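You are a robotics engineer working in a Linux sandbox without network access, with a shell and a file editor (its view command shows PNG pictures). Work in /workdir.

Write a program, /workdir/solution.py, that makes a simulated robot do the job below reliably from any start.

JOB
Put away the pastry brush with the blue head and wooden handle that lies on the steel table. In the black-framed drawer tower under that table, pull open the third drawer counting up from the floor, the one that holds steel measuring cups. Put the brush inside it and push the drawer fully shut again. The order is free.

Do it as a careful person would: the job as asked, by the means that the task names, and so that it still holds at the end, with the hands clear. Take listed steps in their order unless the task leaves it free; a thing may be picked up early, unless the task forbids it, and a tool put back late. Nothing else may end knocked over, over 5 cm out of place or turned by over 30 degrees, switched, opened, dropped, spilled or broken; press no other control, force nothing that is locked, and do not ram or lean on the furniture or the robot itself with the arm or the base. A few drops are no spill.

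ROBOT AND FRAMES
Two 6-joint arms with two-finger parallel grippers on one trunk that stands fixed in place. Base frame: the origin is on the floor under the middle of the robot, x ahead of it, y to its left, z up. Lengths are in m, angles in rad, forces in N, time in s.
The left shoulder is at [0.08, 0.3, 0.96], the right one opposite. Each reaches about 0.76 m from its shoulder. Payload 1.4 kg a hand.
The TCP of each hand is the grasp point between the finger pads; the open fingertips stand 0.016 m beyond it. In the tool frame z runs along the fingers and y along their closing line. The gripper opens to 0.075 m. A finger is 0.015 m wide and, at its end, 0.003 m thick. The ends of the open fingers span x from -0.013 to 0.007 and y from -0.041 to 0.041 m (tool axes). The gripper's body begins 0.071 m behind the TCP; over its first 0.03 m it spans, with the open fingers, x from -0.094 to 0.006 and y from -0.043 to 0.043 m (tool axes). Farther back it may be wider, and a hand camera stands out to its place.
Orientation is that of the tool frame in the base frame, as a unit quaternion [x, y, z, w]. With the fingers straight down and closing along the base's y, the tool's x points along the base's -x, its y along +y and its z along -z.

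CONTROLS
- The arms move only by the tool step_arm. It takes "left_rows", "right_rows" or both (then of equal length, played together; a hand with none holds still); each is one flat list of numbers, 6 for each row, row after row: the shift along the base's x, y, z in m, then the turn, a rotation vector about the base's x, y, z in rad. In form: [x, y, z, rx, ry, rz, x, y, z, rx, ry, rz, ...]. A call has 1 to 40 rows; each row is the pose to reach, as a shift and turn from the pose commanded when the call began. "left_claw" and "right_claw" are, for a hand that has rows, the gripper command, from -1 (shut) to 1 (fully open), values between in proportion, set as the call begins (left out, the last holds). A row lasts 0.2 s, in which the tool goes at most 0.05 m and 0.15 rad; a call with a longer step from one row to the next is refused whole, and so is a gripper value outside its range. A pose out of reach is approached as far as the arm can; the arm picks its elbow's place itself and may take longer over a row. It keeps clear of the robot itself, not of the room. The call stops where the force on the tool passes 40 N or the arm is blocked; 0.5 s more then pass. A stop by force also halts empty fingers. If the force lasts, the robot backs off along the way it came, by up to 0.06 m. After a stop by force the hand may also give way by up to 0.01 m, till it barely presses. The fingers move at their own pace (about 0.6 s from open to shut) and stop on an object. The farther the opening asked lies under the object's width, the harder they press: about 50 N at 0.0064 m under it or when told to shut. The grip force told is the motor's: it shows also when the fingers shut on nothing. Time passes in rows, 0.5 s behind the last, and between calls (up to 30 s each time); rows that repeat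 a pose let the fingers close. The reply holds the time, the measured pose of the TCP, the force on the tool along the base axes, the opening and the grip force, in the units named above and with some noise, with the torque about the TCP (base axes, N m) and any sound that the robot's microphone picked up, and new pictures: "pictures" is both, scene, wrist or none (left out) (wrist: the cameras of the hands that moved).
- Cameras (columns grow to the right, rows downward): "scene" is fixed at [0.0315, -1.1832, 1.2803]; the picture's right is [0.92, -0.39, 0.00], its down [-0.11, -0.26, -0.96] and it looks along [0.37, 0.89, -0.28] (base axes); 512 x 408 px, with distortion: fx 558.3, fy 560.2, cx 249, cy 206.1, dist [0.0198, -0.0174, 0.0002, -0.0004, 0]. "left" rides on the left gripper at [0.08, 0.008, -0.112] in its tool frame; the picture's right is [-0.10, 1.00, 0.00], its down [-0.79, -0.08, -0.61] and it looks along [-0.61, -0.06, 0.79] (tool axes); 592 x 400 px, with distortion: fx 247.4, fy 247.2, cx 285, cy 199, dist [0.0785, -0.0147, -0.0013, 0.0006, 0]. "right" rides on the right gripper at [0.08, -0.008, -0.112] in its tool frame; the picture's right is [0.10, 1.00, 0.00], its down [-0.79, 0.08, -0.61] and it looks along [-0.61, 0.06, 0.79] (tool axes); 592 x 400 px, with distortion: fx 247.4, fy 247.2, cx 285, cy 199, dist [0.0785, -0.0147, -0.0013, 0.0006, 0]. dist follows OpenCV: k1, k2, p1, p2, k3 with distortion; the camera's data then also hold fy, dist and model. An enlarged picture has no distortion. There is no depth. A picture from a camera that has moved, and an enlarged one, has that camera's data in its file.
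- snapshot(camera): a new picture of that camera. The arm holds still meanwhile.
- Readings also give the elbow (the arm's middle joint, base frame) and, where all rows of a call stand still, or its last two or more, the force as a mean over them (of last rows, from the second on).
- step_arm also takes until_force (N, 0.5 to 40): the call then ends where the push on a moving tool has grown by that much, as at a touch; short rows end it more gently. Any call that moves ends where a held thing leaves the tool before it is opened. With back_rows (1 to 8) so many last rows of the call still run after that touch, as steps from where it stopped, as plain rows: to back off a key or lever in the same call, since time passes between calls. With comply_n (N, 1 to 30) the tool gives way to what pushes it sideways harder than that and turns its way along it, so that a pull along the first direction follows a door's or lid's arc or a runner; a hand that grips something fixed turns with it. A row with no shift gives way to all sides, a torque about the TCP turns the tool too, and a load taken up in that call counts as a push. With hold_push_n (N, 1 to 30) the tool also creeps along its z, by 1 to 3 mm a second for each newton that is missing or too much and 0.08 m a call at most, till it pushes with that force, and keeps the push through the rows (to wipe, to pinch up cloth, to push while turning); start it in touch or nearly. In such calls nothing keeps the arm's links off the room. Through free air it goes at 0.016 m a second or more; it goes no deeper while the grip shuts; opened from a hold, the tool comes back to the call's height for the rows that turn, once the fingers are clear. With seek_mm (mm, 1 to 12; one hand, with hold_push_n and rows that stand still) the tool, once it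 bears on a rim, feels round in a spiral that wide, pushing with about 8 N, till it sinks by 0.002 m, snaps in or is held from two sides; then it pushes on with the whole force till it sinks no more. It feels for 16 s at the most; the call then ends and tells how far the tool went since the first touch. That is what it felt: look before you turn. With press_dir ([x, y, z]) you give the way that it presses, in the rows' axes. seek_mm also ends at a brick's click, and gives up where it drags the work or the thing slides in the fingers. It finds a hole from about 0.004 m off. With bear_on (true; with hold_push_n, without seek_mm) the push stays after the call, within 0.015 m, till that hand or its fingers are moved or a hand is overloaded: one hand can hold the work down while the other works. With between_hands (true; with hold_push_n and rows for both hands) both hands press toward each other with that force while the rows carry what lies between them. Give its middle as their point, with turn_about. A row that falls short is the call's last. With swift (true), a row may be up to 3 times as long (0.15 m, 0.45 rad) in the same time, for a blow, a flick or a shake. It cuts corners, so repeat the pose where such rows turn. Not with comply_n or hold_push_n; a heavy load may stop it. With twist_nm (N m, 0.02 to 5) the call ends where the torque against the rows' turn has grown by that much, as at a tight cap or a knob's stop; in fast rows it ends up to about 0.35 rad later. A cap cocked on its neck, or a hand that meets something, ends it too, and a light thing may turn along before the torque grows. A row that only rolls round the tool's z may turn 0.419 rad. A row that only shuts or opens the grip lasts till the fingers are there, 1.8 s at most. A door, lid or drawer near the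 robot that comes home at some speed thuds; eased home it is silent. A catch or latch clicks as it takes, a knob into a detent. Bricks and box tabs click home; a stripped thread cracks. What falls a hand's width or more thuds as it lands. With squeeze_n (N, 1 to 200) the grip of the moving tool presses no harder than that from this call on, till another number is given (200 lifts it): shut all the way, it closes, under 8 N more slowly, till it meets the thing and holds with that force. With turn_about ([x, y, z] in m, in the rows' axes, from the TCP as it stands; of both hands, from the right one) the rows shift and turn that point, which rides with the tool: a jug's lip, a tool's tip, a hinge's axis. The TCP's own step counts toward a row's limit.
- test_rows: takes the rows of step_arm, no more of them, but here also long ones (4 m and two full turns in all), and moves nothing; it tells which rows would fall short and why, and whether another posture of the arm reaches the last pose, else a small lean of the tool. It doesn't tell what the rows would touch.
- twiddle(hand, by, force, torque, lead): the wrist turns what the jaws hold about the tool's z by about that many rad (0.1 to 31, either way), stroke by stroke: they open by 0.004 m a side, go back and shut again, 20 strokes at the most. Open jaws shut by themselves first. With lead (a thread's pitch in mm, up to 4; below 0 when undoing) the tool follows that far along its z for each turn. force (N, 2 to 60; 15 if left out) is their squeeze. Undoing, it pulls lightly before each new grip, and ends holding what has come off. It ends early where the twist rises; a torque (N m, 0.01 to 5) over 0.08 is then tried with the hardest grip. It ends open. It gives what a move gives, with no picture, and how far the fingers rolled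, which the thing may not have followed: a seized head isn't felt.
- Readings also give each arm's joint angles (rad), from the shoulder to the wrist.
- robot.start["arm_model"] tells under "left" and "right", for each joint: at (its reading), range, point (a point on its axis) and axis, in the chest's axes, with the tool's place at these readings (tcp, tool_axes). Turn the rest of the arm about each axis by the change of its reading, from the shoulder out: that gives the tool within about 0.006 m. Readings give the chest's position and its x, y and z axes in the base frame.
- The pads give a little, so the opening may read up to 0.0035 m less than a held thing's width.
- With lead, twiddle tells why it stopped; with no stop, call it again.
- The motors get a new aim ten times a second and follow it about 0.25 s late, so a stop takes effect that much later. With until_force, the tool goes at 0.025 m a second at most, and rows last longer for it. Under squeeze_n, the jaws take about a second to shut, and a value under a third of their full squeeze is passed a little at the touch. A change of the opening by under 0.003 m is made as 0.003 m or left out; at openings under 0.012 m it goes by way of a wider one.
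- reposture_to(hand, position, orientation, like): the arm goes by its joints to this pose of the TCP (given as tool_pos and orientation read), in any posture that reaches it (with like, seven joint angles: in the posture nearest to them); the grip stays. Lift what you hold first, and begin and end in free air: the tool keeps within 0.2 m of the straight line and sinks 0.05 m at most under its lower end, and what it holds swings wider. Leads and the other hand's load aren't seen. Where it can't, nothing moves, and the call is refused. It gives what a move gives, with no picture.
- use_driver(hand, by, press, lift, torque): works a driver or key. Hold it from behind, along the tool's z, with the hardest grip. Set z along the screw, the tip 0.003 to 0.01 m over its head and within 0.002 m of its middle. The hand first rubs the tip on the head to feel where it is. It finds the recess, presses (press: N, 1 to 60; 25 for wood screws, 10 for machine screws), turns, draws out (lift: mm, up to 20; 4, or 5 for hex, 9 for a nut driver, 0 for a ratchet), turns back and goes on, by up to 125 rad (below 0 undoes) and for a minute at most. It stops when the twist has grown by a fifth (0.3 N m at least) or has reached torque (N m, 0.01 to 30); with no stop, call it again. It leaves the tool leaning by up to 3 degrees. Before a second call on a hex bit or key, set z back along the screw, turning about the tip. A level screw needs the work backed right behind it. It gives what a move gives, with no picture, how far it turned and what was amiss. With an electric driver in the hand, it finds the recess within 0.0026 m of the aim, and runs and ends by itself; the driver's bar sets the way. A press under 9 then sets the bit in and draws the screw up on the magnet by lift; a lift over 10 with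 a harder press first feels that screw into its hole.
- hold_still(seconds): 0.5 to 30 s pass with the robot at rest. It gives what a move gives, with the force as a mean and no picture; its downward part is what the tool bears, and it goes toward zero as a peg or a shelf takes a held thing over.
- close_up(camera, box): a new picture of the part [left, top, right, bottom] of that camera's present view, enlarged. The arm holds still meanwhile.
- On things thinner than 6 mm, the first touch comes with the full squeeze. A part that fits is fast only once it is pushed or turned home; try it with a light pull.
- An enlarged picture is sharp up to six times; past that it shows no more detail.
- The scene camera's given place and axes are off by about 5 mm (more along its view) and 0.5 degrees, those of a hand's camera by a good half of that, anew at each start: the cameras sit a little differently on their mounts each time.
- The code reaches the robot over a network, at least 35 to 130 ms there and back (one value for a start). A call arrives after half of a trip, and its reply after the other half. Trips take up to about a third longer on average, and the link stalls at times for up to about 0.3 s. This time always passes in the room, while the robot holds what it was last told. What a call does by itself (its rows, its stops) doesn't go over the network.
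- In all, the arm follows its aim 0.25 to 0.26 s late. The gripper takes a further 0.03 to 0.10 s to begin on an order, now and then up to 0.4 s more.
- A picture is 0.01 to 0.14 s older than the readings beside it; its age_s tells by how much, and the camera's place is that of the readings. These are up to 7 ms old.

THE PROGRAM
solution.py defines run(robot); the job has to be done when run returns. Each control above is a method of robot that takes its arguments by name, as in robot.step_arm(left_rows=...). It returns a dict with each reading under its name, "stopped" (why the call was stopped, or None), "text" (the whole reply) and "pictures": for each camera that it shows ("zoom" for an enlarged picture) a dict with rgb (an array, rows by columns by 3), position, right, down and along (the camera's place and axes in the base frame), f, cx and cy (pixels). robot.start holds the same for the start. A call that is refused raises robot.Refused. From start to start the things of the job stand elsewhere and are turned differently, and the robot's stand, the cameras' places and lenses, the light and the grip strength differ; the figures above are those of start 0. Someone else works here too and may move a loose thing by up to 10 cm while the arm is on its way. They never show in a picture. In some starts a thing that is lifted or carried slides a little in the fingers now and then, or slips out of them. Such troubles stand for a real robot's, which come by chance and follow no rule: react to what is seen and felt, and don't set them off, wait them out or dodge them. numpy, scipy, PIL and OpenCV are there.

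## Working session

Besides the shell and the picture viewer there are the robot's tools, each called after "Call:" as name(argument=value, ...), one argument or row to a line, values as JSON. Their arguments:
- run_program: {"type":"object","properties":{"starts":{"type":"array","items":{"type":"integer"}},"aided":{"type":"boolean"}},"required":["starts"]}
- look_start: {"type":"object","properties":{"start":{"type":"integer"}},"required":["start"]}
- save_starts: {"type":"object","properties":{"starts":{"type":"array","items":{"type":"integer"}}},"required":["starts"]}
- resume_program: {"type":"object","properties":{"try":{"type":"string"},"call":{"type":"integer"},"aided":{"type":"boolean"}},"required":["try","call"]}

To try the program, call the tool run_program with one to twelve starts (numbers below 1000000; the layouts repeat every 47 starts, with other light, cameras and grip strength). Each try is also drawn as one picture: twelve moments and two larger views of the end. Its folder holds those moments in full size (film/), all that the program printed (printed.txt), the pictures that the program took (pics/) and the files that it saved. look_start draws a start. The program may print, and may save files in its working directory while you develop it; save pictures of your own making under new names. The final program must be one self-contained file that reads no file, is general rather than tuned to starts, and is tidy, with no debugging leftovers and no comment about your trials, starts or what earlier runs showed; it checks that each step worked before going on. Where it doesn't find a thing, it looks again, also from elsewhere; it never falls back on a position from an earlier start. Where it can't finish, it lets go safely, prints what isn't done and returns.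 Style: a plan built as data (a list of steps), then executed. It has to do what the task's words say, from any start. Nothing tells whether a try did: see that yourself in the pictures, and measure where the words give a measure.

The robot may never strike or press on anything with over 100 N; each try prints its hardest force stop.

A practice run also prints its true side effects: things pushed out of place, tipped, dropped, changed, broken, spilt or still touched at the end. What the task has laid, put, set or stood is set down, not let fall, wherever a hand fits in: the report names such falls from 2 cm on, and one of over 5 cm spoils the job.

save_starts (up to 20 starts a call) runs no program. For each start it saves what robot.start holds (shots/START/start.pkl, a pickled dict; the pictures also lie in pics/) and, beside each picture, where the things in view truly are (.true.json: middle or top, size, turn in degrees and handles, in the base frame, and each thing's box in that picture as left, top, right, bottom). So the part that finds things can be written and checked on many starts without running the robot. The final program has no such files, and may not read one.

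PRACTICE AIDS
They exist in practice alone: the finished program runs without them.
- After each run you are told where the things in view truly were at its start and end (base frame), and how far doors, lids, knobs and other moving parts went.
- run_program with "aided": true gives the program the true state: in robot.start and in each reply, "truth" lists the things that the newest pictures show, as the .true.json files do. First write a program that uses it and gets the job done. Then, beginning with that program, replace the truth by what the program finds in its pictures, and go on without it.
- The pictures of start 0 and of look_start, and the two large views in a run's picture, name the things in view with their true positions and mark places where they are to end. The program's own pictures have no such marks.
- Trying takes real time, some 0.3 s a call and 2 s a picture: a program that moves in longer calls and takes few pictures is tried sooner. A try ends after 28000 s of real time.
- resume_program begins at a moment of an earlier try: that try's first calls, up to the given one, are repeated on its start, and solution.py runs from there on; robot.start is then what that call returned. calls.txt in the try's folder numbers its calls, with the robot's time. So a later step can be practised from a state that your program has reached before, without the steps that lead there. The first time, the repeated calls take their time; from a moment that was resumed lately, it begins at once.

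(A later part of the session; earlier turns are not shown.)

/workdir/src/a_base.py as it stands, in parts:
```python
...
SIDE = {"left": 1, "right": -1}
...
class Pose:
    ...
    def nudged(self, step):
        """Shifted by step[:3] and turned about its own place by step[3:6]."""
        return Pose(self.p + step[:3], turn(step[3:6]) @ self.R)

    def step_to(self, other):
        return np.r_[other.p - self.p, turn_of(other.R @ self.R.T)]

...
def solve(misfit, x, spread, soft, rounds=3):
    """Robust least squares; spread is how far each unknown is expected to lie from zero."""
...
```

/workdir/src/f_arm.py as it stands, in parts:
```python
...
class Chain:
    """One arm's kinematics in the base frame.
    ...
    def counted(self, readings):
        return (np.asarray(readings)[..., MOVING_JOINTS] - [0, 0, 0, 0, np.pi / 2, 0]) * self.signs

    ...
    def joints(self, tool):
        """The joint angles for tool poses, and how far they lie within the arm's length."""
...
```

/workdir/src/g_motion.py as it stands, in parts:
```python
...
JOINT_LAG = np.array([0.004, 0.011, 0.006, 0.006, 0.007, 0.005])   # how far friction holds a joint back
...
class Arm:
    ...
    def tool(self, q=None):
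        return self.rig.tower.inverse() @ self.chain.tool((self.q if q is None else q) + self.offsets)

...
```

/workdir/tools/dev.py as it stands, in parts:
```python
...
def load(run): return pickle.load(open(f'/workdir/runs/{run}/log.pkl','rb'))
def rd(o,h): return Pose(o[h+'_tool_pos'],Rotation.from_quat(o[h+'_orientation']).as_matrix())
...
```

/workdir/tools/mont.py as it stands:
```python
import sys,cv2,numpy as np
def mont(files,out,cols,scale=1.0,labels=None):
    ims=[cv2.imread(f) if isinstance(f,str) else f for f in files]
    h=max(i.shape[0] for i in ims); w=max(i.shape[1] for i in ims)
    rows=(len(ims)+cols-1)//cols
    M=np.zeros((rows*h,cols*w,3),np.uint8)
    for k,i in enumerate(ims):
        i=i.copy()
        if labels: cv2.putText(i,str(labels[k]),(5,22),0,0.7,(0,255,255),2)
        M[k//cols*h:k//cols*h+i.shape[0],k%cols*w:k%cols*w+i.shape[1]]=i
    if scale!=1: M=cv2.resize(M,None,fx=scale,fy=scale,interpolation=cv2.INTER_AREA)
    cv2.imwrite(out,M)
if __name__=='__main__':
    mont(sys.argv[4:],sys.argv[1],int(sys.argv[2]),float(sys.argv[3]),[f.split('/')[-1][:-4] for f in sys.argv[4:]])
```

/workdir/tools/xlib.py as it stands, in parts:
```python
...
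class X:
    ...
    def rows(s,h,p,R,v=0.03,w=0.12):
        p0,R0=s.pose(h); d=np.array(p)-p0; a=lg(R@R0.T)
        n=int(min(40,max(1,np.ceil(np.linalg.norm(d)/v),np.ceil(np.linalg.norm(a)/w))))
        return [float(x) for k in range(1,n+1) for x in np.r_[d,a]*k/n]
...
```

View /workdir/runs/012_start52/film.png

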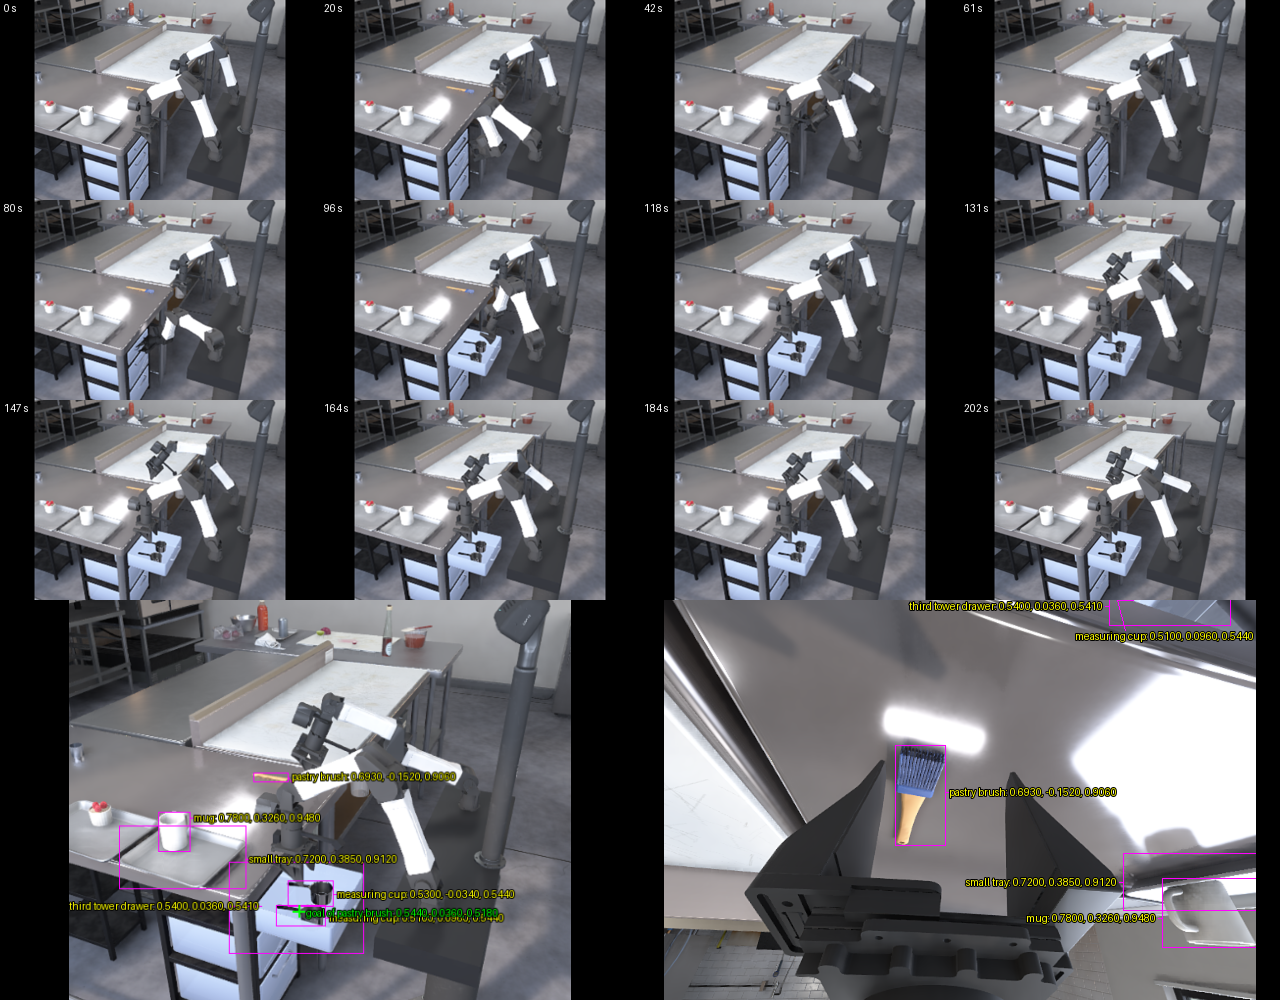

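```bash
cd /workdir/tools; cat > t_aim.py <<'E'
from dev import *
for r in sys.argv[1:]:
  L=load(r); st=L[0][2]
  for h in SIDE:
    c=Chain(st,h); aim=rd(st,h); rows=[]; prev=c.joints(aim)[0]; mism=[]
    for n,k,o in L[1:]:
        if h+'_rows' not in k: continue
        if o['stopped']: break
        aim=aim.nudged(np.array(k[h+'_rows'][-6:])); q=c.joints(rd(o,h))[0]; qr=c.counted(o[h+'_joint angles'])
        mism.append(np.r_[qr[2],q[2]-qr[2],c.tool(qr).step_to(rd(o,h))[:3]*1000])
        if np.abs(q-prev).max()>0.1 and q[2]>0.8: rows.append((q,aim,np.sign(q-prev)*(np.abs(q-prev)>0.05)))
        prev=q
    if len(rows)<3: continue
    def mis(x): return np.concatenate([(c.joints(a.nudged(x[:6]))[0]-q-x[6:12]*s)[s!=0] for q,a,s in rows])
    x=solve(mis,np.r_[np.zeros(6),JOINT_LAG],np.ones(12),0.003,8)
    print(r,h,len(rows),'start',rd(st,h).p,'true aim',(rd(st,h).p+x[:3]).round(4),x[3:6]*1000,'lag',x[6:]*1000,'rms',np.std(mis(x)).round(4))
    m=np.array(mism); print('    chain mismatch',m[:,2:].mean(0),m[:,2:].std(0),'low elbow',m[np.argsort(m[:,0])[:3],:2].ravel())
E
python t_aim.py 012_start47 012_start50 012_start51 012_start52 011_start50 011_start56
```

```text
012_start47 left 5 start [0.398 0.303 0.885] true aim [0.395 0.302 0.884] [ 2.272  6.27  -5.855] lag [-0.247 13.706 -2.161  4.635  4.515  9.811] rms 0.006
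    chain mismatch [-0.039 -0.059  0.163] [0.281 0.203 0.38 ] low elbow [ 1.316 -0.001  1.316  0.002  1.321  0.   ]
012_start47 right 6 start [ 0.399 -0.303  0.885] true aim [ 0.396 -0.305  0.882] [-3.476  5.728 -3.347] lag [ 4.275 18.613  7.328  3.585  8.562  3.958] rms 0.0107
    chain mismatch [ 0.02  -0.082  0.085] [0.224 0.307 0.332] low elbow [0.883 0.005 0.883 0.005 0.883 0.004]
012_start50 left 3 start [0.398 0.301 0.886] true aim [0.399 0.3   0.891] [-12.072 -15.62   -2.583] lag [ 6.722 15.974  5.649 31.694  6.678  3.01 ] rms 0.0113
    chain mismatch [ 0.153  0.023 -0.08 ] [0.141 0.262 0.136] low elbow [ 1.623  0.001  1.958 -0.001  1.958 -0.001]
012_start50 right 22 start [ 0.397 -0.3    0.885] true aim [ 0.397 -0.299  0.884] [1.322 2.155 5.035] lag [ 3.109 11.881  7.184  8.413  5.019  2.681] rms 0.0077
    chain mismatch [ 0.147 -0.001 -0.192] [0.261 0.307 0.435] low elbow [ 0.29  -0.05   0.29  -0.028  0.3   -0.06 ]
012_start51 left 12 start [0.396 0.302 0.889] true aim [0.394 0.303 0.887] [6.399 6.45  0.125] lag [ 5.029 12.028  0.102  2.095  3.202  7.147] rms 0.0073
    chain mismatch [ 0.196 -0.206  0.201] [0.175 0.404 0.279] low elbow [ 0.965 -0.002  0.965 -0.     0.965 -0.001]
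012_start51 right 13 start [ 0.395 -0.3    0.884] true aim [ 0.394 -0.299  0.883] [-1.258  2.945  0.687] lag [ 3.728 13.008  5.222  9.471  5.614  7.065] rms 0.0103
    chain mismatch [ 0.074 -0.12  -0.041] [0.201 0.259 0.413] low elbow [ 0.305 -0.065  0.312  0.004  0.318  0.013]
012_start52 left 10 start [0.395 0.302 0.887] true aim [0.394 0.303 0.886] [ 1.462  3.028 -0.615] lag [ 4.255 13.245  6.513  2.956  4.129  6.438] rms 0.0082
    chain mismatch [ 0.027  0.116 -0.214] [0.259 0.276 0.308] low elbow [ 1.131 -0.004  1.131  0.001  1.131 -0.003]
012_start52 right 4 start [ 0.394 -0.3    0.885] true aim [ 0.393 -0.299  0.884] [4.447 3.885 5.188] lag [ 3.223 12.997  5.085  3.386 -2.126  7.627] rms 0.0067
    chain mismatch [-0.002  0.088 -0.208] [0.191 0.365 0.337] low elbow [ 0.182  0.108  0.185  0.055  0.255 -0.004]
011_start50 right 19 start [ 0.397 -0.3    0.885] true aim [ 0.398 -0.301  0.887] [ 2.523 -2.497 -4.233] lag [ 4.094 10.983 13.69   8.623  7.632  3.398] rms 0.0184
    chain mismatch [ 0.147  0.039 -0.026] [0.196 0.403 0.41 ] low elbow [ 0.257  0.048  0.258  0.052  0.269 -0.029]
011_start56 right 24 start [ 0.398 -0.303  0.885] true aim [ 0.399 -0.304  0.887] [ 2.211 -3.492 -4.211] lag [ 4.179 10.568 11.154  8.707  9.09   4.331] rms 0.0185
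    chain mismatch [ 0.094 -0.02   0.082] [0.178 0.395 0.397] low elbow [ 0.243 -0.003  0.253 -0.013  0.272  0.029]
```

```bash
cd /workdir/tools; python notes.py 4 0.8 close,pinched,held,laid,shifted,raked 012_start47 012_start51 012_start50
```

```text
(no output)
```

View /workdir/view/a.png

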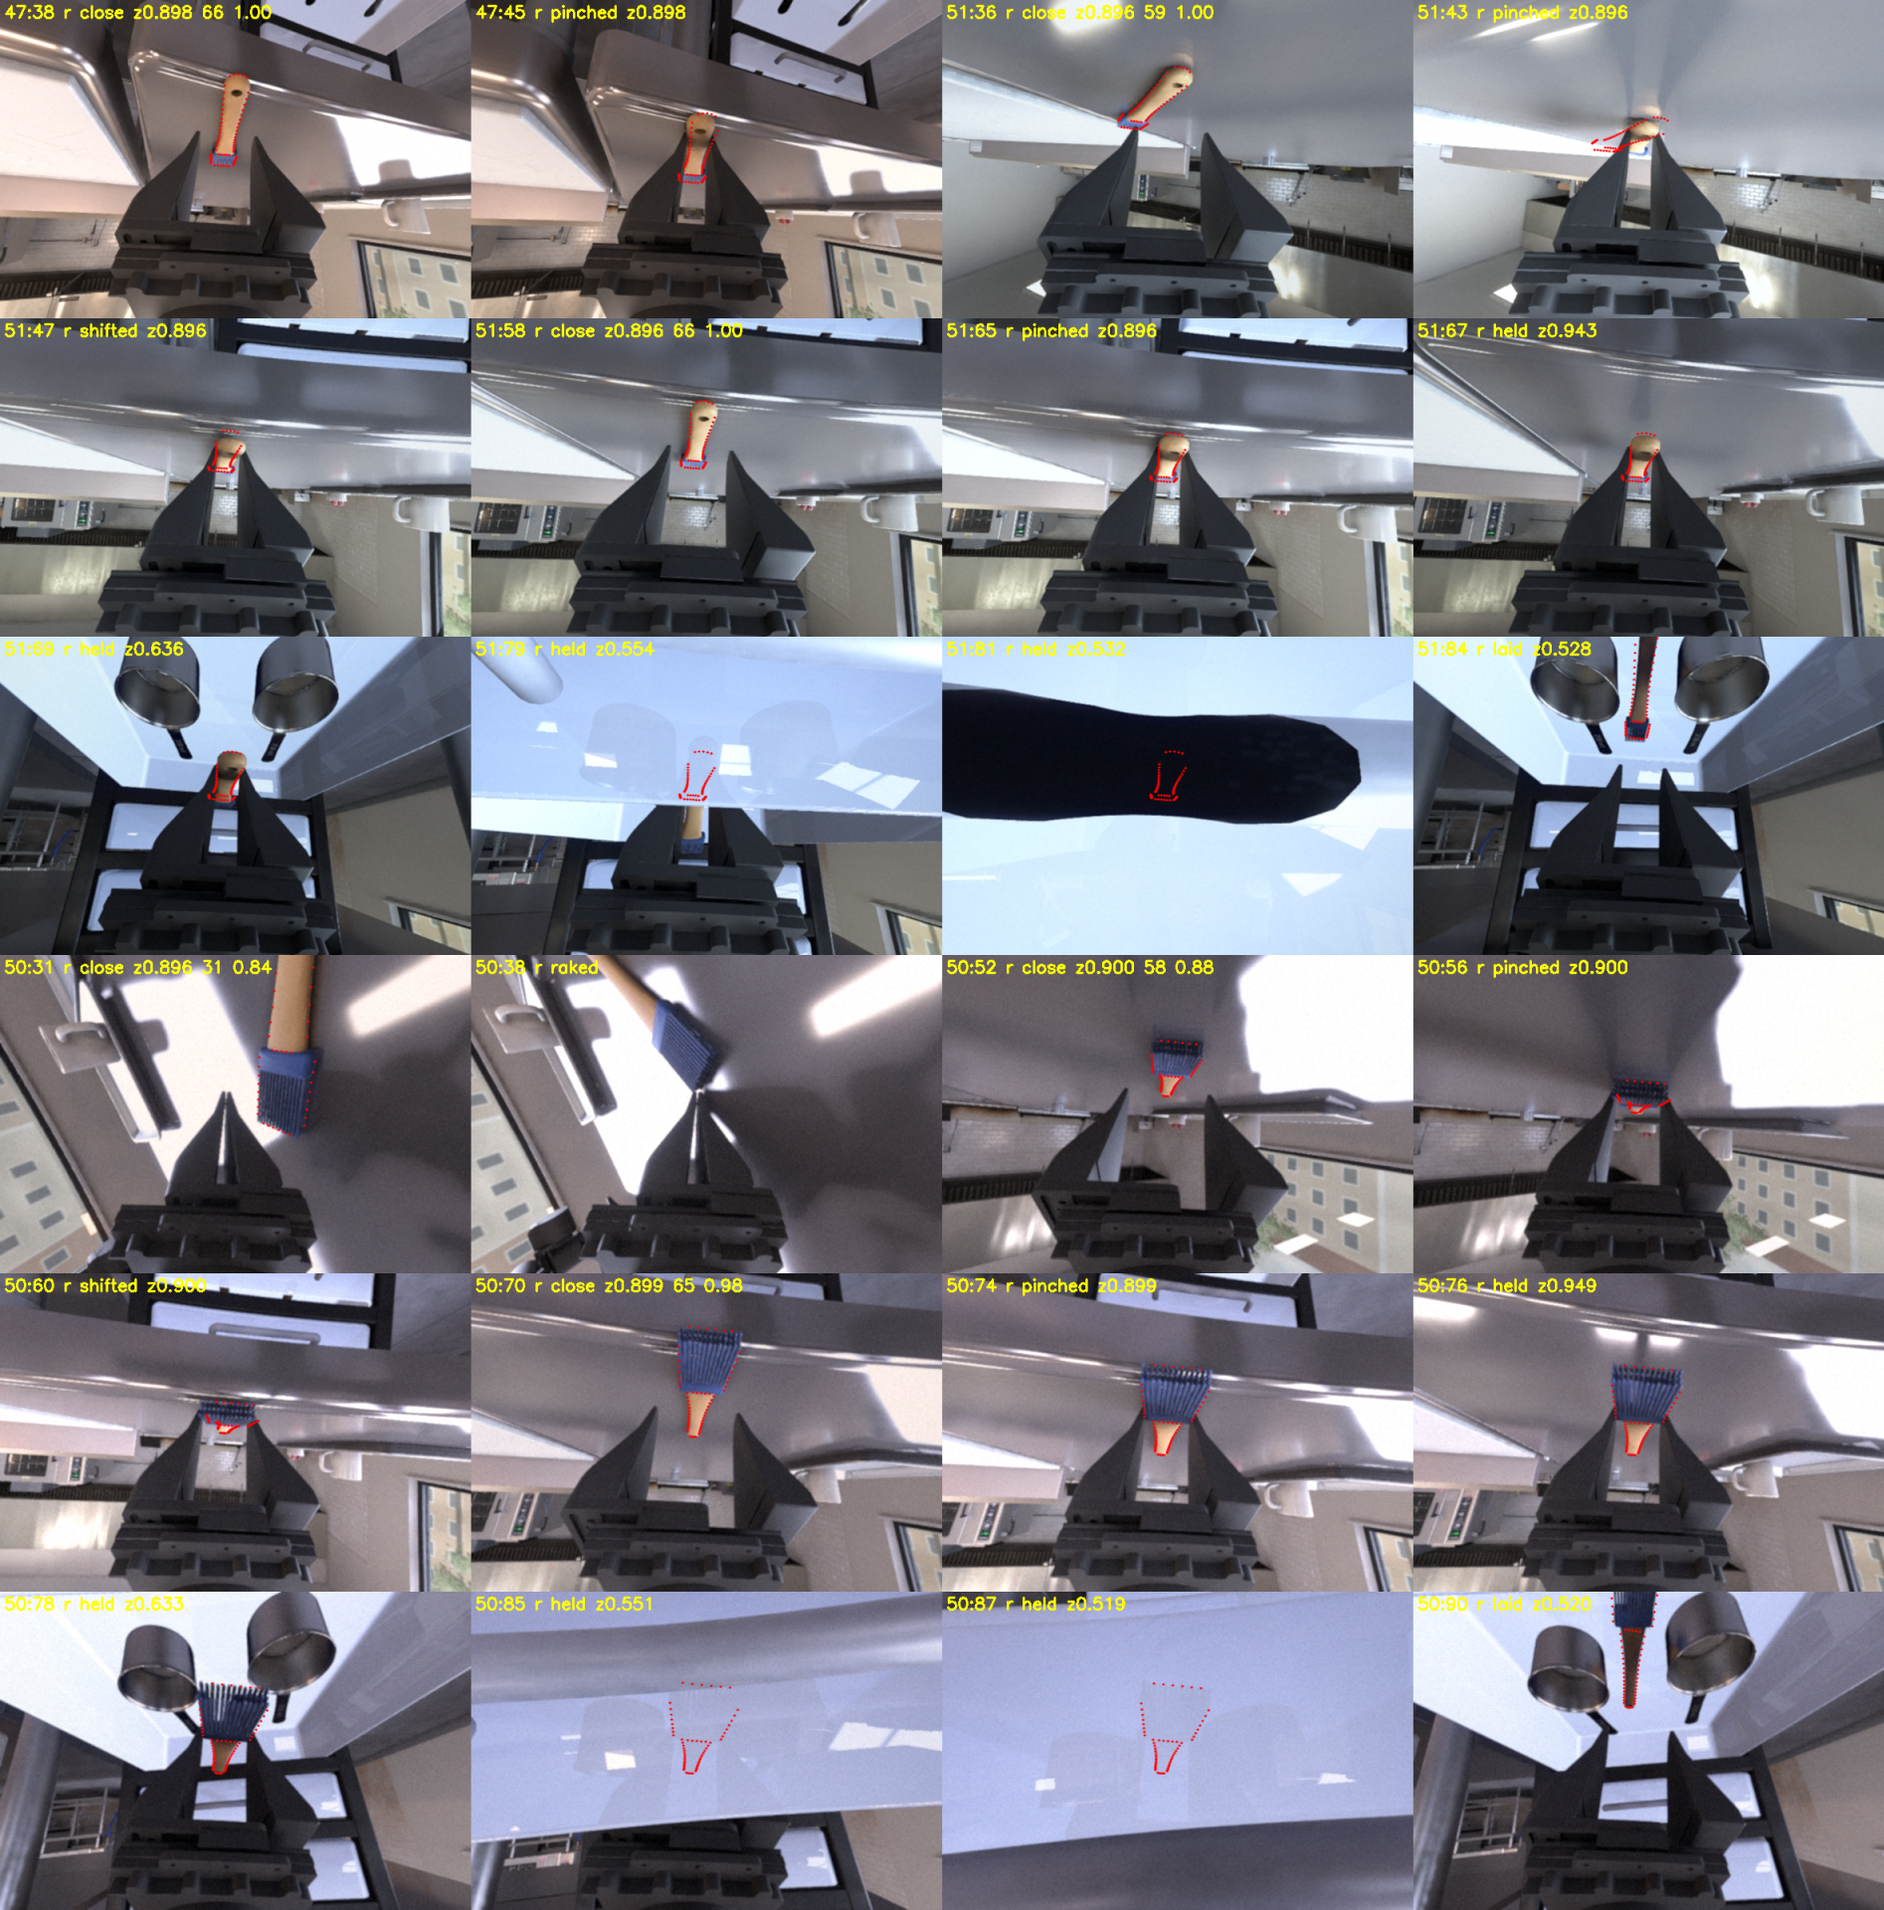

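```bash
cd /workdir; ls; wc -l src/*.py; cat tools/build.sh; cat src/a_base.py src/b_view.py
```

```text
__pycache__
exp1.py
exp2.py
exp3.py
exp4.py
exp5.py
exp6.py
exp7.py
exp8.py
exp9.py
pics
runs
shots
solution.py
src
start0
tools
view
  117 src/a_base.py
  112 src/b_view.py
  114 src/c_tower.py
   81 src/d_brush.py
   40 src/e_cups.py
  138 src/f_arm.py
  245 src/g_motion.py
  118 src/h_drawer.py
   88 src/i_grips.py
  189 src/j_fetch.py
   65 src/k_place.py
   40 src/l_plan.py
 1347 total
#!/bin/bash
# usage: build.sh [experiment file]; "final" leaves the recorder and the debug lines out
cd /workdir
if [ "$1" = final ]; then cat src/*.py | grep -v '#dbg' > solution.py; else cat src/*.py $1 tools/rec.py > solution.py; fi
python -m py_compile solution.py && wc -l solution.py
"""Put the pastry brush into the third drawer of the tower and shut the drawer.

The arms' readings are off by up to a centimetre and several degrees, so every close move
is aimed from a hand picture: a model of the tower, the brush or the open drawer is fitted
to the picture, which tells where the hand truly is relative to that thing.

Places are given in the tower's frame: origin on the floor under the middle of its front,
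x into the tower, y to its left, z up.
"""
from itertools import combinations

import cv2
import numpy as np
from scipy.ndimage import map_coordinates
from scipy.spatial.transform import Rotation

EX, EY, EZ = np.eye(3)
SIDE = {"left": 1, "right": -1}

# The furniture's measures (m).
FRONT_HALF, FRAME_HALF, FRAME_PROUD = 0.153, 0.1575, 0.004
FRONT_SPANS = [(0.049, 0.266), (0.2925, 0.488), (0.5145, 0.620), (0.6465, 0.7155), (0.7413, 0.810)]
BAR_HEIGHTS = [0.235, 0.458, 0.590, 0.685, 0.780]
BAR_OUT, BAR_RADIUS, BAR_HALF = 0.024, 0.005, 0.075
THIRD = 2
TRAVEL = 0.27
DRAWER_FLOOR, DRAWER_RIM, DRAWER_WALL = 0.518, 0.615, 0.006
TABLE_TOP, TABLE_UNDER, TABLE_FRONT, TABLE_RIGHT, TABLE_LEFT = 0.90, 0.845, -0.143, -0.325, 0.44


class Trouble(Exception):
    """A step did not work; the message says what was seen or felt."""


# ---------------------------------------------------------------- geometry

def turn(vector):
    return Rotation.from_rotvec(vector).as_matrix()


def turn_of(matrix):
    return Rotation.from_matrix(matrix).as_rotvec()


def euler(order, *angles):
    """Rotation matrices from intrinsic turns; the angles broadcast against each other."""
    angles = np.stack(np.broadcast_arrays(*angles), -1).astype(float)
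    flat = Rotation.from_euler(order, angles.reshape(-1, len(order))).as_matrix()
    return flat.reshape(angles.shape[:-1] + (3, 3))


def unit(v):
    return v / (np.linalg.norm(v, axis=-1, keepdims=True) + 1e-12)


def wrap(angle):
    return (angle + np.pi) % (2 * np.pi) - np.pi


def grid(*axes):
    return [a.ravel() for a in np.meshgrid(*axes, indexing="ij")]


class Pose:
    """A place p and axes R, or a whole array of them."""

    def __init__(self, p, R=np.eye(3)):
        p, R = np.asarray(p, float), np.asarray(R, float)
        shape = np.broadcast_shapes(p.shape[:-1], R.shape[:-2])
        self.p, self.R = np.broadcast_to(p, shape + (3,)), np.broadcast_to(R, shape + (3, 3))

    def __matmul__(self, other):
        return Pose(self.p + (self.R @ other.p[..., None])[..., 0], self.R @ other.R)

    def __getitem__(self, index):
        return Pose(self.p[index], self.R[index])

    def inverse(self):
        R = np.swapaxes(self.R, -1, -2)
        return Pose(-(R @ self.p[..., None])[..., 0], R)

    def place(self, points):
        return points @ np.swapaxes(self.R, -1, -2) + self.p[..., None, :]

    def shifted(self, shift):
        return Pose(self.p + shift, self.R)

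    def backed(self, distance):
        return Pose(self.p - distance * self.R[..., 2], self.R)

    def nudged(self, step):
        """Shifted by step[:3] and turned about its own place by step[3:6]."""
        return Pose(self.p + step[:3], turn(step[3:6]) @ self.R)

    def step_to(self, other):
        return np.r_[other.p - self.p, turn_of(other.R @ self.R.T)]

    @property
    def yaw(self):
        return np.arctan2(self.R[..., 1, 0], self.R[..., 0, 0])


def flat_pose(x, y, z, yaw):
    return Pose(np.stack(np.broadcast_arrays(x, y, z), -1), euler("Z", yaw))


def solve(misfit, x, spread, soft, rounds=3):
    """Robust least squares; spread is how far each unknown is expected to lie from zero."""
    x, spread = np.array(x, float), np.asarray(spread, float)
    for _ in range(rounds):
        r = misfit(x)
        J = np.stack([(misfit(x + 1e-5 * e) - r) / 1e-5 for e in np.eye(len(x))], 1)
        weight = 1 / (soft ** 2 + r ** 2)
        normal = J.T @ (J * weight[:, None]) + np.diag(spread ** -2.0)
        x -= np.linalg.solve(normal, J.T @ (weight * r) + x / spread ** 2)
    return x


# ---------------------------------------------------------------- pictures

FINGER = np.array([  # tool x, distance from the pad, tool z
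    [0.007, 0, 0.016], [0.007, 0.003, 0.016], [-0.008, 0, 0.016], [-0.008, 0.003, 0.016],
    [0.004, 0, -0.058], [0.004, 0.026, -0.056], [-0.062, 0, -0.040], [-0.094, 0, -0.058],
    [-0.094, 0.026, -0.058], [0.004, 0.026, -0.071], [-0.094, 0.026, -0.071]])
RAIL = np.stack(grid([-0.094, 0.006], [-0.043, 0.043], [-0.066, -0.095]), 1)


def finger(side, opening):
    return (FINGER + [0, opening / 2, 0]) * [1, side, 1]


class View:
    """A picture, its lens, and where its camera sits on the hand."""

    def __init__(self, picture, tool, opening, mount_shift=np.zeros(3)):
        self.rgb = np.asarray(picture["rgb"])
        self.focal = np.array([picture["f"], picture.get("fy", picture["f"])])
        self.centre = np.array([picture["cx"], picture["cy"]])
        self.dist = np.array(picture.get("dist", np.zeros(5)), float)
        axes = np.c_[picture["right"], picture["down"], picture["along"]]
        camera = Pose(picture["position"], Rotation.from_matrix(axes).as_matrix())
        self.tool, self.opening = tool, opening
        self.mount = (tool.inverse() @ camera).shifted(mount_shift)
        smooth = cv2.GaussianBlur(self.rgb.astype(np.float32), (0, 0), 0.7)
        self.grey, self.warmth = smooth.mean(2), smooth[..., 0] - smooth[..., 2]
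        self.tint = cv2.GaussianBlur(self.warmth / (self.grey + 20), (0, 0), 1.0)
        self.tint -= np.median(self.tint)
        self.free = self._beside_gripper()

    def _beside_gripper(self):
        covered = np.zeros(self.grey.shape, np.uint8)
        fingers = [finger(s, self.opening) for s in (1, -1)]
        for part in fingers + [np.vstack([RAIL] + [f[-2:] for f in fingers])]:
            hull = cv2.convexHull(self.project(part, Pose(np.zeros(3))).astype(np.int32))
            cv2.fillConvexPoly(covered, hull, 1)
        return cv2.dilate(covered, cv2.getStructuringElement(cv2.MORPH_ELLIPSE, (15, 15))) == 0

    def project(self, points, tool):
        camera = tool @ self.mount
        q = (points - camera.p) @ camera.R
        depth = np.maximum(q[..., 2], 1e-3)
        x, y = q[..., 0] / depth, q[..., 1] / depth
        r2 = np.minimum(x * x + y * y, 3.0)
        k1, k2, p1, p2, k3 = self.dist
        gain = 1 + r2 * (k1 + r2 * (k2 + r2 * k3))
        bent = np.stack([x * gain + 2 * p1 * x * y + p2 * (r2 + 2 * x * x),
                         y * gain + p1 * (r2 + 2 * y * y) + 2 * p2 * x * y], -1)
        return bent * self.focal + self.centre

    def on_level(self, pixels, tool, height):
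        """Where the rays through these pixels meet a level plane (nan if they never do)."""
        camera = tool @ self.mount
        lens = np.array([[self.focal[0], 0, self.centre[0]], [0, self.focal[1], self.centre[1]], [0, 0, 1]])
        plain = cv2.undistortPoints(np.asarray(pixels, float).reshape(-1, 1, 2), lens, self.dist)[:, 0]
        rays = np.c_[plain, np.ones(len(plain))] @ camera.R.T
        length = (height - camera.p[2]) / rays[:, 2]
        return camera.p + rays * np.where(length > 0, length, np.nan)[:, None]

    def shows(self, pixels):
        """Which pixels lie in the picture and beside the gripper."""
        rows, columns = self.free.shape
        u, v = pixels[..., 0], pixels[..., 1]
        inside = (u > 2) & (u < columns - 3) & (v > 2) & (v < rows - 3)
        return inside & self.free[np.clip(v, 0, rows - 1).astype(int), np.clip(u, 0, columns - 1).astype(int)]

    @staticmethod
    def sample(image, pixels):
        return map_coordinates(image, [pixels[..., 1], pixels[..., 0]], order=1, mode="nearest")

    def edges(self, image, outline, tool, reach):
        """Look across each outline point for the steepest fall of image, going outward.

        An outline is (points, directions along it, directions outward). Gives the pixels
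        found, the outward normals in the picture and the height of each fall.
        """
        points, along, outward = outline
        at = self.project(points, tool)
        tangent = unit(self.project(points + 1e-4 * along, tool) - at)
        normal = np.c_[-tangent[:, 1], tangent[:, 0]]
        normal *= np.sign(np.sum(normal * (self.project(points + 1e-4 * outward, tool) - at), 1))[:, None]
        steps = np.arange(-reach - 1, reach + 1.01, 0.25)
        values = self.sample(image, at[:, None] + steps[:, None] * normal[:, None])
        fall = values[:, :-8] - values[:, 8:]
        best = np.argmax(fall * (1 - 0.3 * (steps[4:-4] / reach) ** 2), 1)
        height = fall[np.arange(len(at)), best] * (best > 0) * (best < fall.shape[1] - 1)
        return at + steps[best + 4][:, None] * normal, normal, height


def track(view, image, model, x, spread, reaches, least):
    """Fit unknowns x so that an outline lies on the picture's edges.

    model(x) gives (tool pose, outline, which points should show). Gives the fitted x and,
    for each point, whether it should show and whether it lies on an edge.
    """
    for reach in reaches:
        tool, outline, open_to_view = model(x)
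        found, normal, height = view.edges(image, outline, tool, reach)
        expected = open_to_view & view.shows(view.project(outline[0], tool))
        used = expected & (height > least) & view.shows(found)

        def misfit(y):
            moved_tool, moved, _ = model(y)
            return np.sum((view.project(moved[0][used], moved_tool) - found[used]) * normal[used], 1)

        x = solve(misfit, x, spread, max(0.8, reach / 3), 2)
    fits = used.copy()
    fits[used] = np.abs(misfit(x)) < 1.5
    return x, expected, fits
```

```bash
cd /workdir; cat src/c_tower.py src/d_brush.py
```

```text
# ---------------------------------------------------------------- the tower

def front_edges(eye):
    """Rows (drawer, whether it slides with it, point, along, outward) for the white fronts and their bars.

    Above a front and on its near side the white reaches to the black frame.
    """
    rows = []
    for k, (low, high) in enumerate(FRONT_SPANS):
        for y in np.linspace(-0.135, 0.135, 19):
            rows += [(k, 1, 0, y, low, *EY, *-EZ), (k, 0, 0, y, high, *EY, *EZ)]
        for side in (1, -1):
            near = side * eye[1] > FRONT_HALF
            x, y = (-FRAME_PROUD, side * FRAME_HALF) if near else (0, side * FRONT_HALF)
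            rows += [(k, not near, x, y, z, *EZ, *side * EY) for z in np.arange(low + 0.015, high - 0.012, 0.012)]
            bar = np.array([-BAR_OUT, 0, BAR_HEIGHTS[k]])
            across = side * unit(np.cross(EY, bar - eye))
            rows += [(k, 1, *(bar + BAR_RADIUS * across + y * EY), *EY, *-across)
                     for y in np.linspace(-0.055, 0.055, 9)]
    return np.array(rows, float)


def drawer_edges(eye, slide):
    """The same rows for the silhouette of the third drawer where it stands out of the tower."""
    low, high = drawer_block(0)[0]
    high[0] = slide
    faces = [(-EX, low), (EY, high), (-EY, low), (EZ, high), (-EZ, low)]
    rows = []
    for (a, on_a), (b, on_b) in combinations(faces, 2):
        along = np.abs(np.cross(a, b))
        if along.any() and ((eye + slide * EX - on_a) @ a > 0) != ((eye + slide * EX - on_b) @ b > 0):
            corner = np.abs(a) * on_a + np.abs(b) * on_b
            rows += [(THIRD, 1, *(corner + s * along), *along, *(a + b))
                     for s in np.arange(low @ along + 0.02, high @ along - 0.02, 0.012)]
    return np.array(rows, float).reshape(-1, 11)


def hidden_by(box, points, eye):
    """Which points a box (low corner, high corner) hides from the eye."""
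    shares = (box[:, None] - eye) / (points - eye + 1e-9)
    return np.maximum(shares.min(0).max(-1), 0) < np.minimum(shares.max(0).min(-1), 0.99)


def behind_table(points, eye):
    return hidden_by(table_boxes()[0], points, eye)


def fit_tower(view, guess, slide, spread, reaches):
    """Fit the tool's pose and how far the third drawer stands out.

    spread is for the pose's six numbers and the slide. Gives the pose, the slide, the
    number of edge points that fit and their share.
    """
    eye = (guess @ view.mount).p
    rows = front_edges(eye)
    if slide > 0.05:
        rows = rows[(rows[:, 0] != THIRD) & ~hidden_by(drawer_block(slide)[0], rows[:, 2:5], eye)]
        rows = np.vstack([rows, drawer_edges(eye, slide)])
    points, along, outward = rows[:, 2:5], rows[:, 5:8], rows[:, 8:]
    pulled = np.outer((rows[:, 0] == THIRD) * rows[:, 1], -EX)
    shown = ~behind_table(points + slide * pulled, eye)
    is_bar = points[:, 0] < -0.01
    least = np.where(is_bar, 0.05, 0.12) * np.percentile(view.grey, 97)

    def model(x):
        return guess.nudged(x), (points + (slide + x[6]) * pulled, along, outward), shown

    x, expected, fits = track(view, view.grey, model, np.zeros(7), spread, reaches, least)
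    return guess.nudged(x), slide + x[6], fits[~is_bar].sum(), fits[~is_bar].sum() / max(expected[~is_bar].sum(), 1)


def bright_quadrangles(view):
    """The corners of bright four-sided patches that lie wholly in view."""
    found = []
    for share in (0.45, 0.6, 0.75):
        bright = (view.grey > share * np.percentile(view.grey, 99)).astype(np.uint8)
        for contour in cv2.findContours(bright, cv2.RETR_EXTERNAL, cv2.CHAIN_APPROX_SIMPLE)[0]:
            hull = cv2.convexHull(contour)
            corners = cv2.approxPolyDP(hull, 0.025 * cv2.arcLength(hull, True), True)[:, 0].astype(float)
            if (len(corners) == 4 and cv2.contourArea(contour) > max(300, 0.75 * cv2.contourArea(hull))
                    and view.shows(corners).all()
                    and all(np.linalg.norm(corners.mean(0) - c.mean(0)) > 4 for c in found)):
                found.append(corners)
    return found


def search_tower(view):
    """Try each bright patch as each drawer front; gives the best fit_tower result or None."""
    best = None
    for corners in bright_quadrangles(view):
        for low, high in FRONT_SPANS:
            front = np.array([[0, FRONT_HALF, low], [0, -FRONT_HALF, low],
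                              [0, -FRONT_HALF, high], [0, FRONT_HALF, high]])
            for pixels in (np.roll(c, k, 0) for c in (corners, corners[::-1]) for k in range(4)):
                rough = view.on_level(pixels, view.tool, front[:, 2])
                across = (rough[0] + rough[3] - rough[1] - rough[2]) / 2
                if not (across[1] > 0.05 and 0.2 < np.linalg.norm(across) < 0.45
                        and np.linalg.norm((rough[0] + rough[1] - rough[2] - rough[3])[:2]) < 0.2):
                    continue
                middle = rough.mean(0)
                start = flat_pose(*middle[:2], 0, np.arctan2(-across[0], across[1])).inverse() @ view.tool
                x = solve(lambda x: (view.project(front, start.nudged(x)) - pixels).ravel(),
                          np.zeros(6), [0.2, 0.2, 0.01, 0.05, 0.05, 0.5], 2.0, 6)
                if np.abs(view.project(front, start.nudged(x)) - pixels).max() > 6:
                    continue
                fit = fit_tower(view, start.nudged(x), 0, [0.05, 0.05, 0.01, 0.05, 0.05, 0.1, 1e-4],
                                (8, 6, 4, 3, 2))
                tilt = np.linalg.norm(fit[0].R[2] - view.tool.R[2])
                if (fit[2] > 70 and fit[3] > 0.55 and tilt < 0.2 and abs(fit[0].p[2] - view.tool.p[2]) < 0.04
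                        and (best is None or fit[2] > best[2])):
                    best = fit
    return best


# ---------------------------------------------------------------- the brush
# Its own frame lies under its middle, x toward the head.

BRUSH_END, FERRULE, HEAD_HALF, BRUSH_HEIGHT = 0.103, 0.044, 0.018, 0.011
HANDLE_PROFILE = ([-0.095, -0.04, -0.01, 0.015, FERRULE], [0.0087, 0.0083, 0.0087, 0.010, 0.0125])


def brush_half_width(x):
    return np.where(x > FERRULE, HEAD_HALF, np.interp(x, *HANDLE_PROFILE))


def brush_balls():
    x = np.linspace(-0.095, 0.088, 13)
    return np.c_[x, 0 * x, 0 * x + BRUSH_HEIGHT / 2, brush_half_width(x + 0.01)]


def brush_outline(eye):
    """The brush's silhouette from the eye; outward is where the picture turns from warm to blue."""
    rows = []   # x, y, direction out of the brush, half height, edge radius, 1 for wood and -1 for blue
    for side in (1, -1):
        rows += [(x, side * brush_half_width(x), 0, side, 0.0045, 0.003, 1) for x in np.linspace(-0.092, 0.036, 17)]
        rows += [(x, side * HEAD_HALF, 0, side, 0.005, 0.0015, -1) for x in np.linspace(0.05, 0.096, 8)]
    rows += [(BRUSH_END, y, 1, 0, 0.0045, 0.001, -1) for y in np.linspace(-0.012, 0.012, 6)]
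    rows += [(-0.0943 - 0.0087 * np.cos(a), 0.0087 * np.sin(a), -np.cos(a), np.sin(a), 0.0045, 0.003, 1)
             for a in np.linspace(-0.8, 0.8, 5)]
    x, y, out_x, out_y, half, radius, colour = np.array(rows, float).T
    middle, out = np.c_[x, y, 0 * x + BRUSH_HEIGHT / 2], np.c_[out_x, out_y, 0 * x]
    along = np.cross(EZ, out)
    normal = unit(np.cross(along, middle - eye))
    normal *= np.sign(np.sum(normal * out, 1))[:, None]
    points = middle + np.outer((half - radius) * np.sign(normal[:, 2]), EZ) + radius[:, None] * (normal - out)
    joint = np.array([[FERRULE, y, 0.0103] for y in np.linspace(-0.007, 0.007, 5)])
    return (np.vstack([points, joint]), np.vstack([along, np.tile(EY, (5, 1))]),
            np.vstack([normal * colour[:, None], np.tile(EX, (5, 1))]))


def brush_match(view, tool, poses):
    """For each pose, how much warmer the handle and how much bluer the head look than what is beside them."""
    scores = []
    for stations, inside, beside, colour in ((np.linspace(-0.09, 0.035, 12), 0.003, 0.026, 1),
                                             (np.linspace(0.052, 0.094, 6), 0.009, 0.036, -1)):
        means = []
        for across in (inside, beside):
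            x, y = grid(stations, [-across, across])
            pixels = view.project(poses.place(np.c_[x, y, 0 * x + 0.008]), tool)
            shown = view.shows(pixels)
            tint = view.sample(view.tint, pixels)
            means.append(np.sum(np.clip(tint, -0.5, 0.5) * shown, -1) / np.maximum(shown.sum(-1), len(x) / 3))
        scores.append(colour * (means[0] - means[1]))
    return np.sqrt(np.maximum(scores[0], 0) * np.maximum(scores[1], 0))


def fit_brush(view, tool, guess, spread, reaches):
    """The brush's pose refined on the picture's colour edges, the points that fit and their share."""
    outline = brush_outline((guess.inverse() @ tool @ view.mount).p)
    x, expected, fits = track(view, view.warmth, lambda x: (guess.nudged(x).inverse() @ tool, outline, True),
                              np.zeros(6), spread, reaches, 7)
    return guess.nudged(x), fits.sum(), fits.sum() / max(expected.sum(), 1)


def search_brush(view, tool, level, area):
    """The pose of the brush lying at this level within an area (low and high corner), or None."""
    blue = cv2.morphologyEx(((view.tint < -0.17) & view.free).astype(np.uint8), cv2.MORPH_OPEN, np.ones((3, 3)))
    _, _, sizes, middles = cv2.connectedComponentsWithStats(blue)
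    if len(middles) < 2:
        return None
    heads = view.on_level(middles[1:], tool, level + 0.008)
    near = np.all((heads[:, :2] > area[0] - 0.1) & (heads[:, :2] < area[1] + 0.1), 1)
    dx, dy, yaw = grid(np.linspace(-0.018, 0.018, 7), np.linspace(-0.018, 0.018, 7), np.radians(np.arange(0, 360, 4)))
    best, best_score = None, 0.15
    for k in np.flatnonzero(near)[np.argsort(-sizes[1:][near, cv2.CC_STAT_AREA])][:6]:
        poses = flat_pose(heads[k, 0] + dx, heads[k, 1] + dy, level, yaw) @ Pose(-0.073 * EX)
        scores = brush_match(view, tool, poses)
        scores[np.any((poses.p[:, :2] < area[0]) | (poses.p[:, :2] > area[1]), 1)] = 0
        if scores.max() > best_score:
            best, best_score = poses[np.argmax(scores)], scores.max()
    if best is None:
        return None
    pose, count, share = fit_brush(view, tool, best, [0.02, 0.02, 0.005, 0.012, 0.012, 0.2], (14, 10, 7, 5, 3, 2))
    return pose if count > 20 and share > 0.55 else None
```

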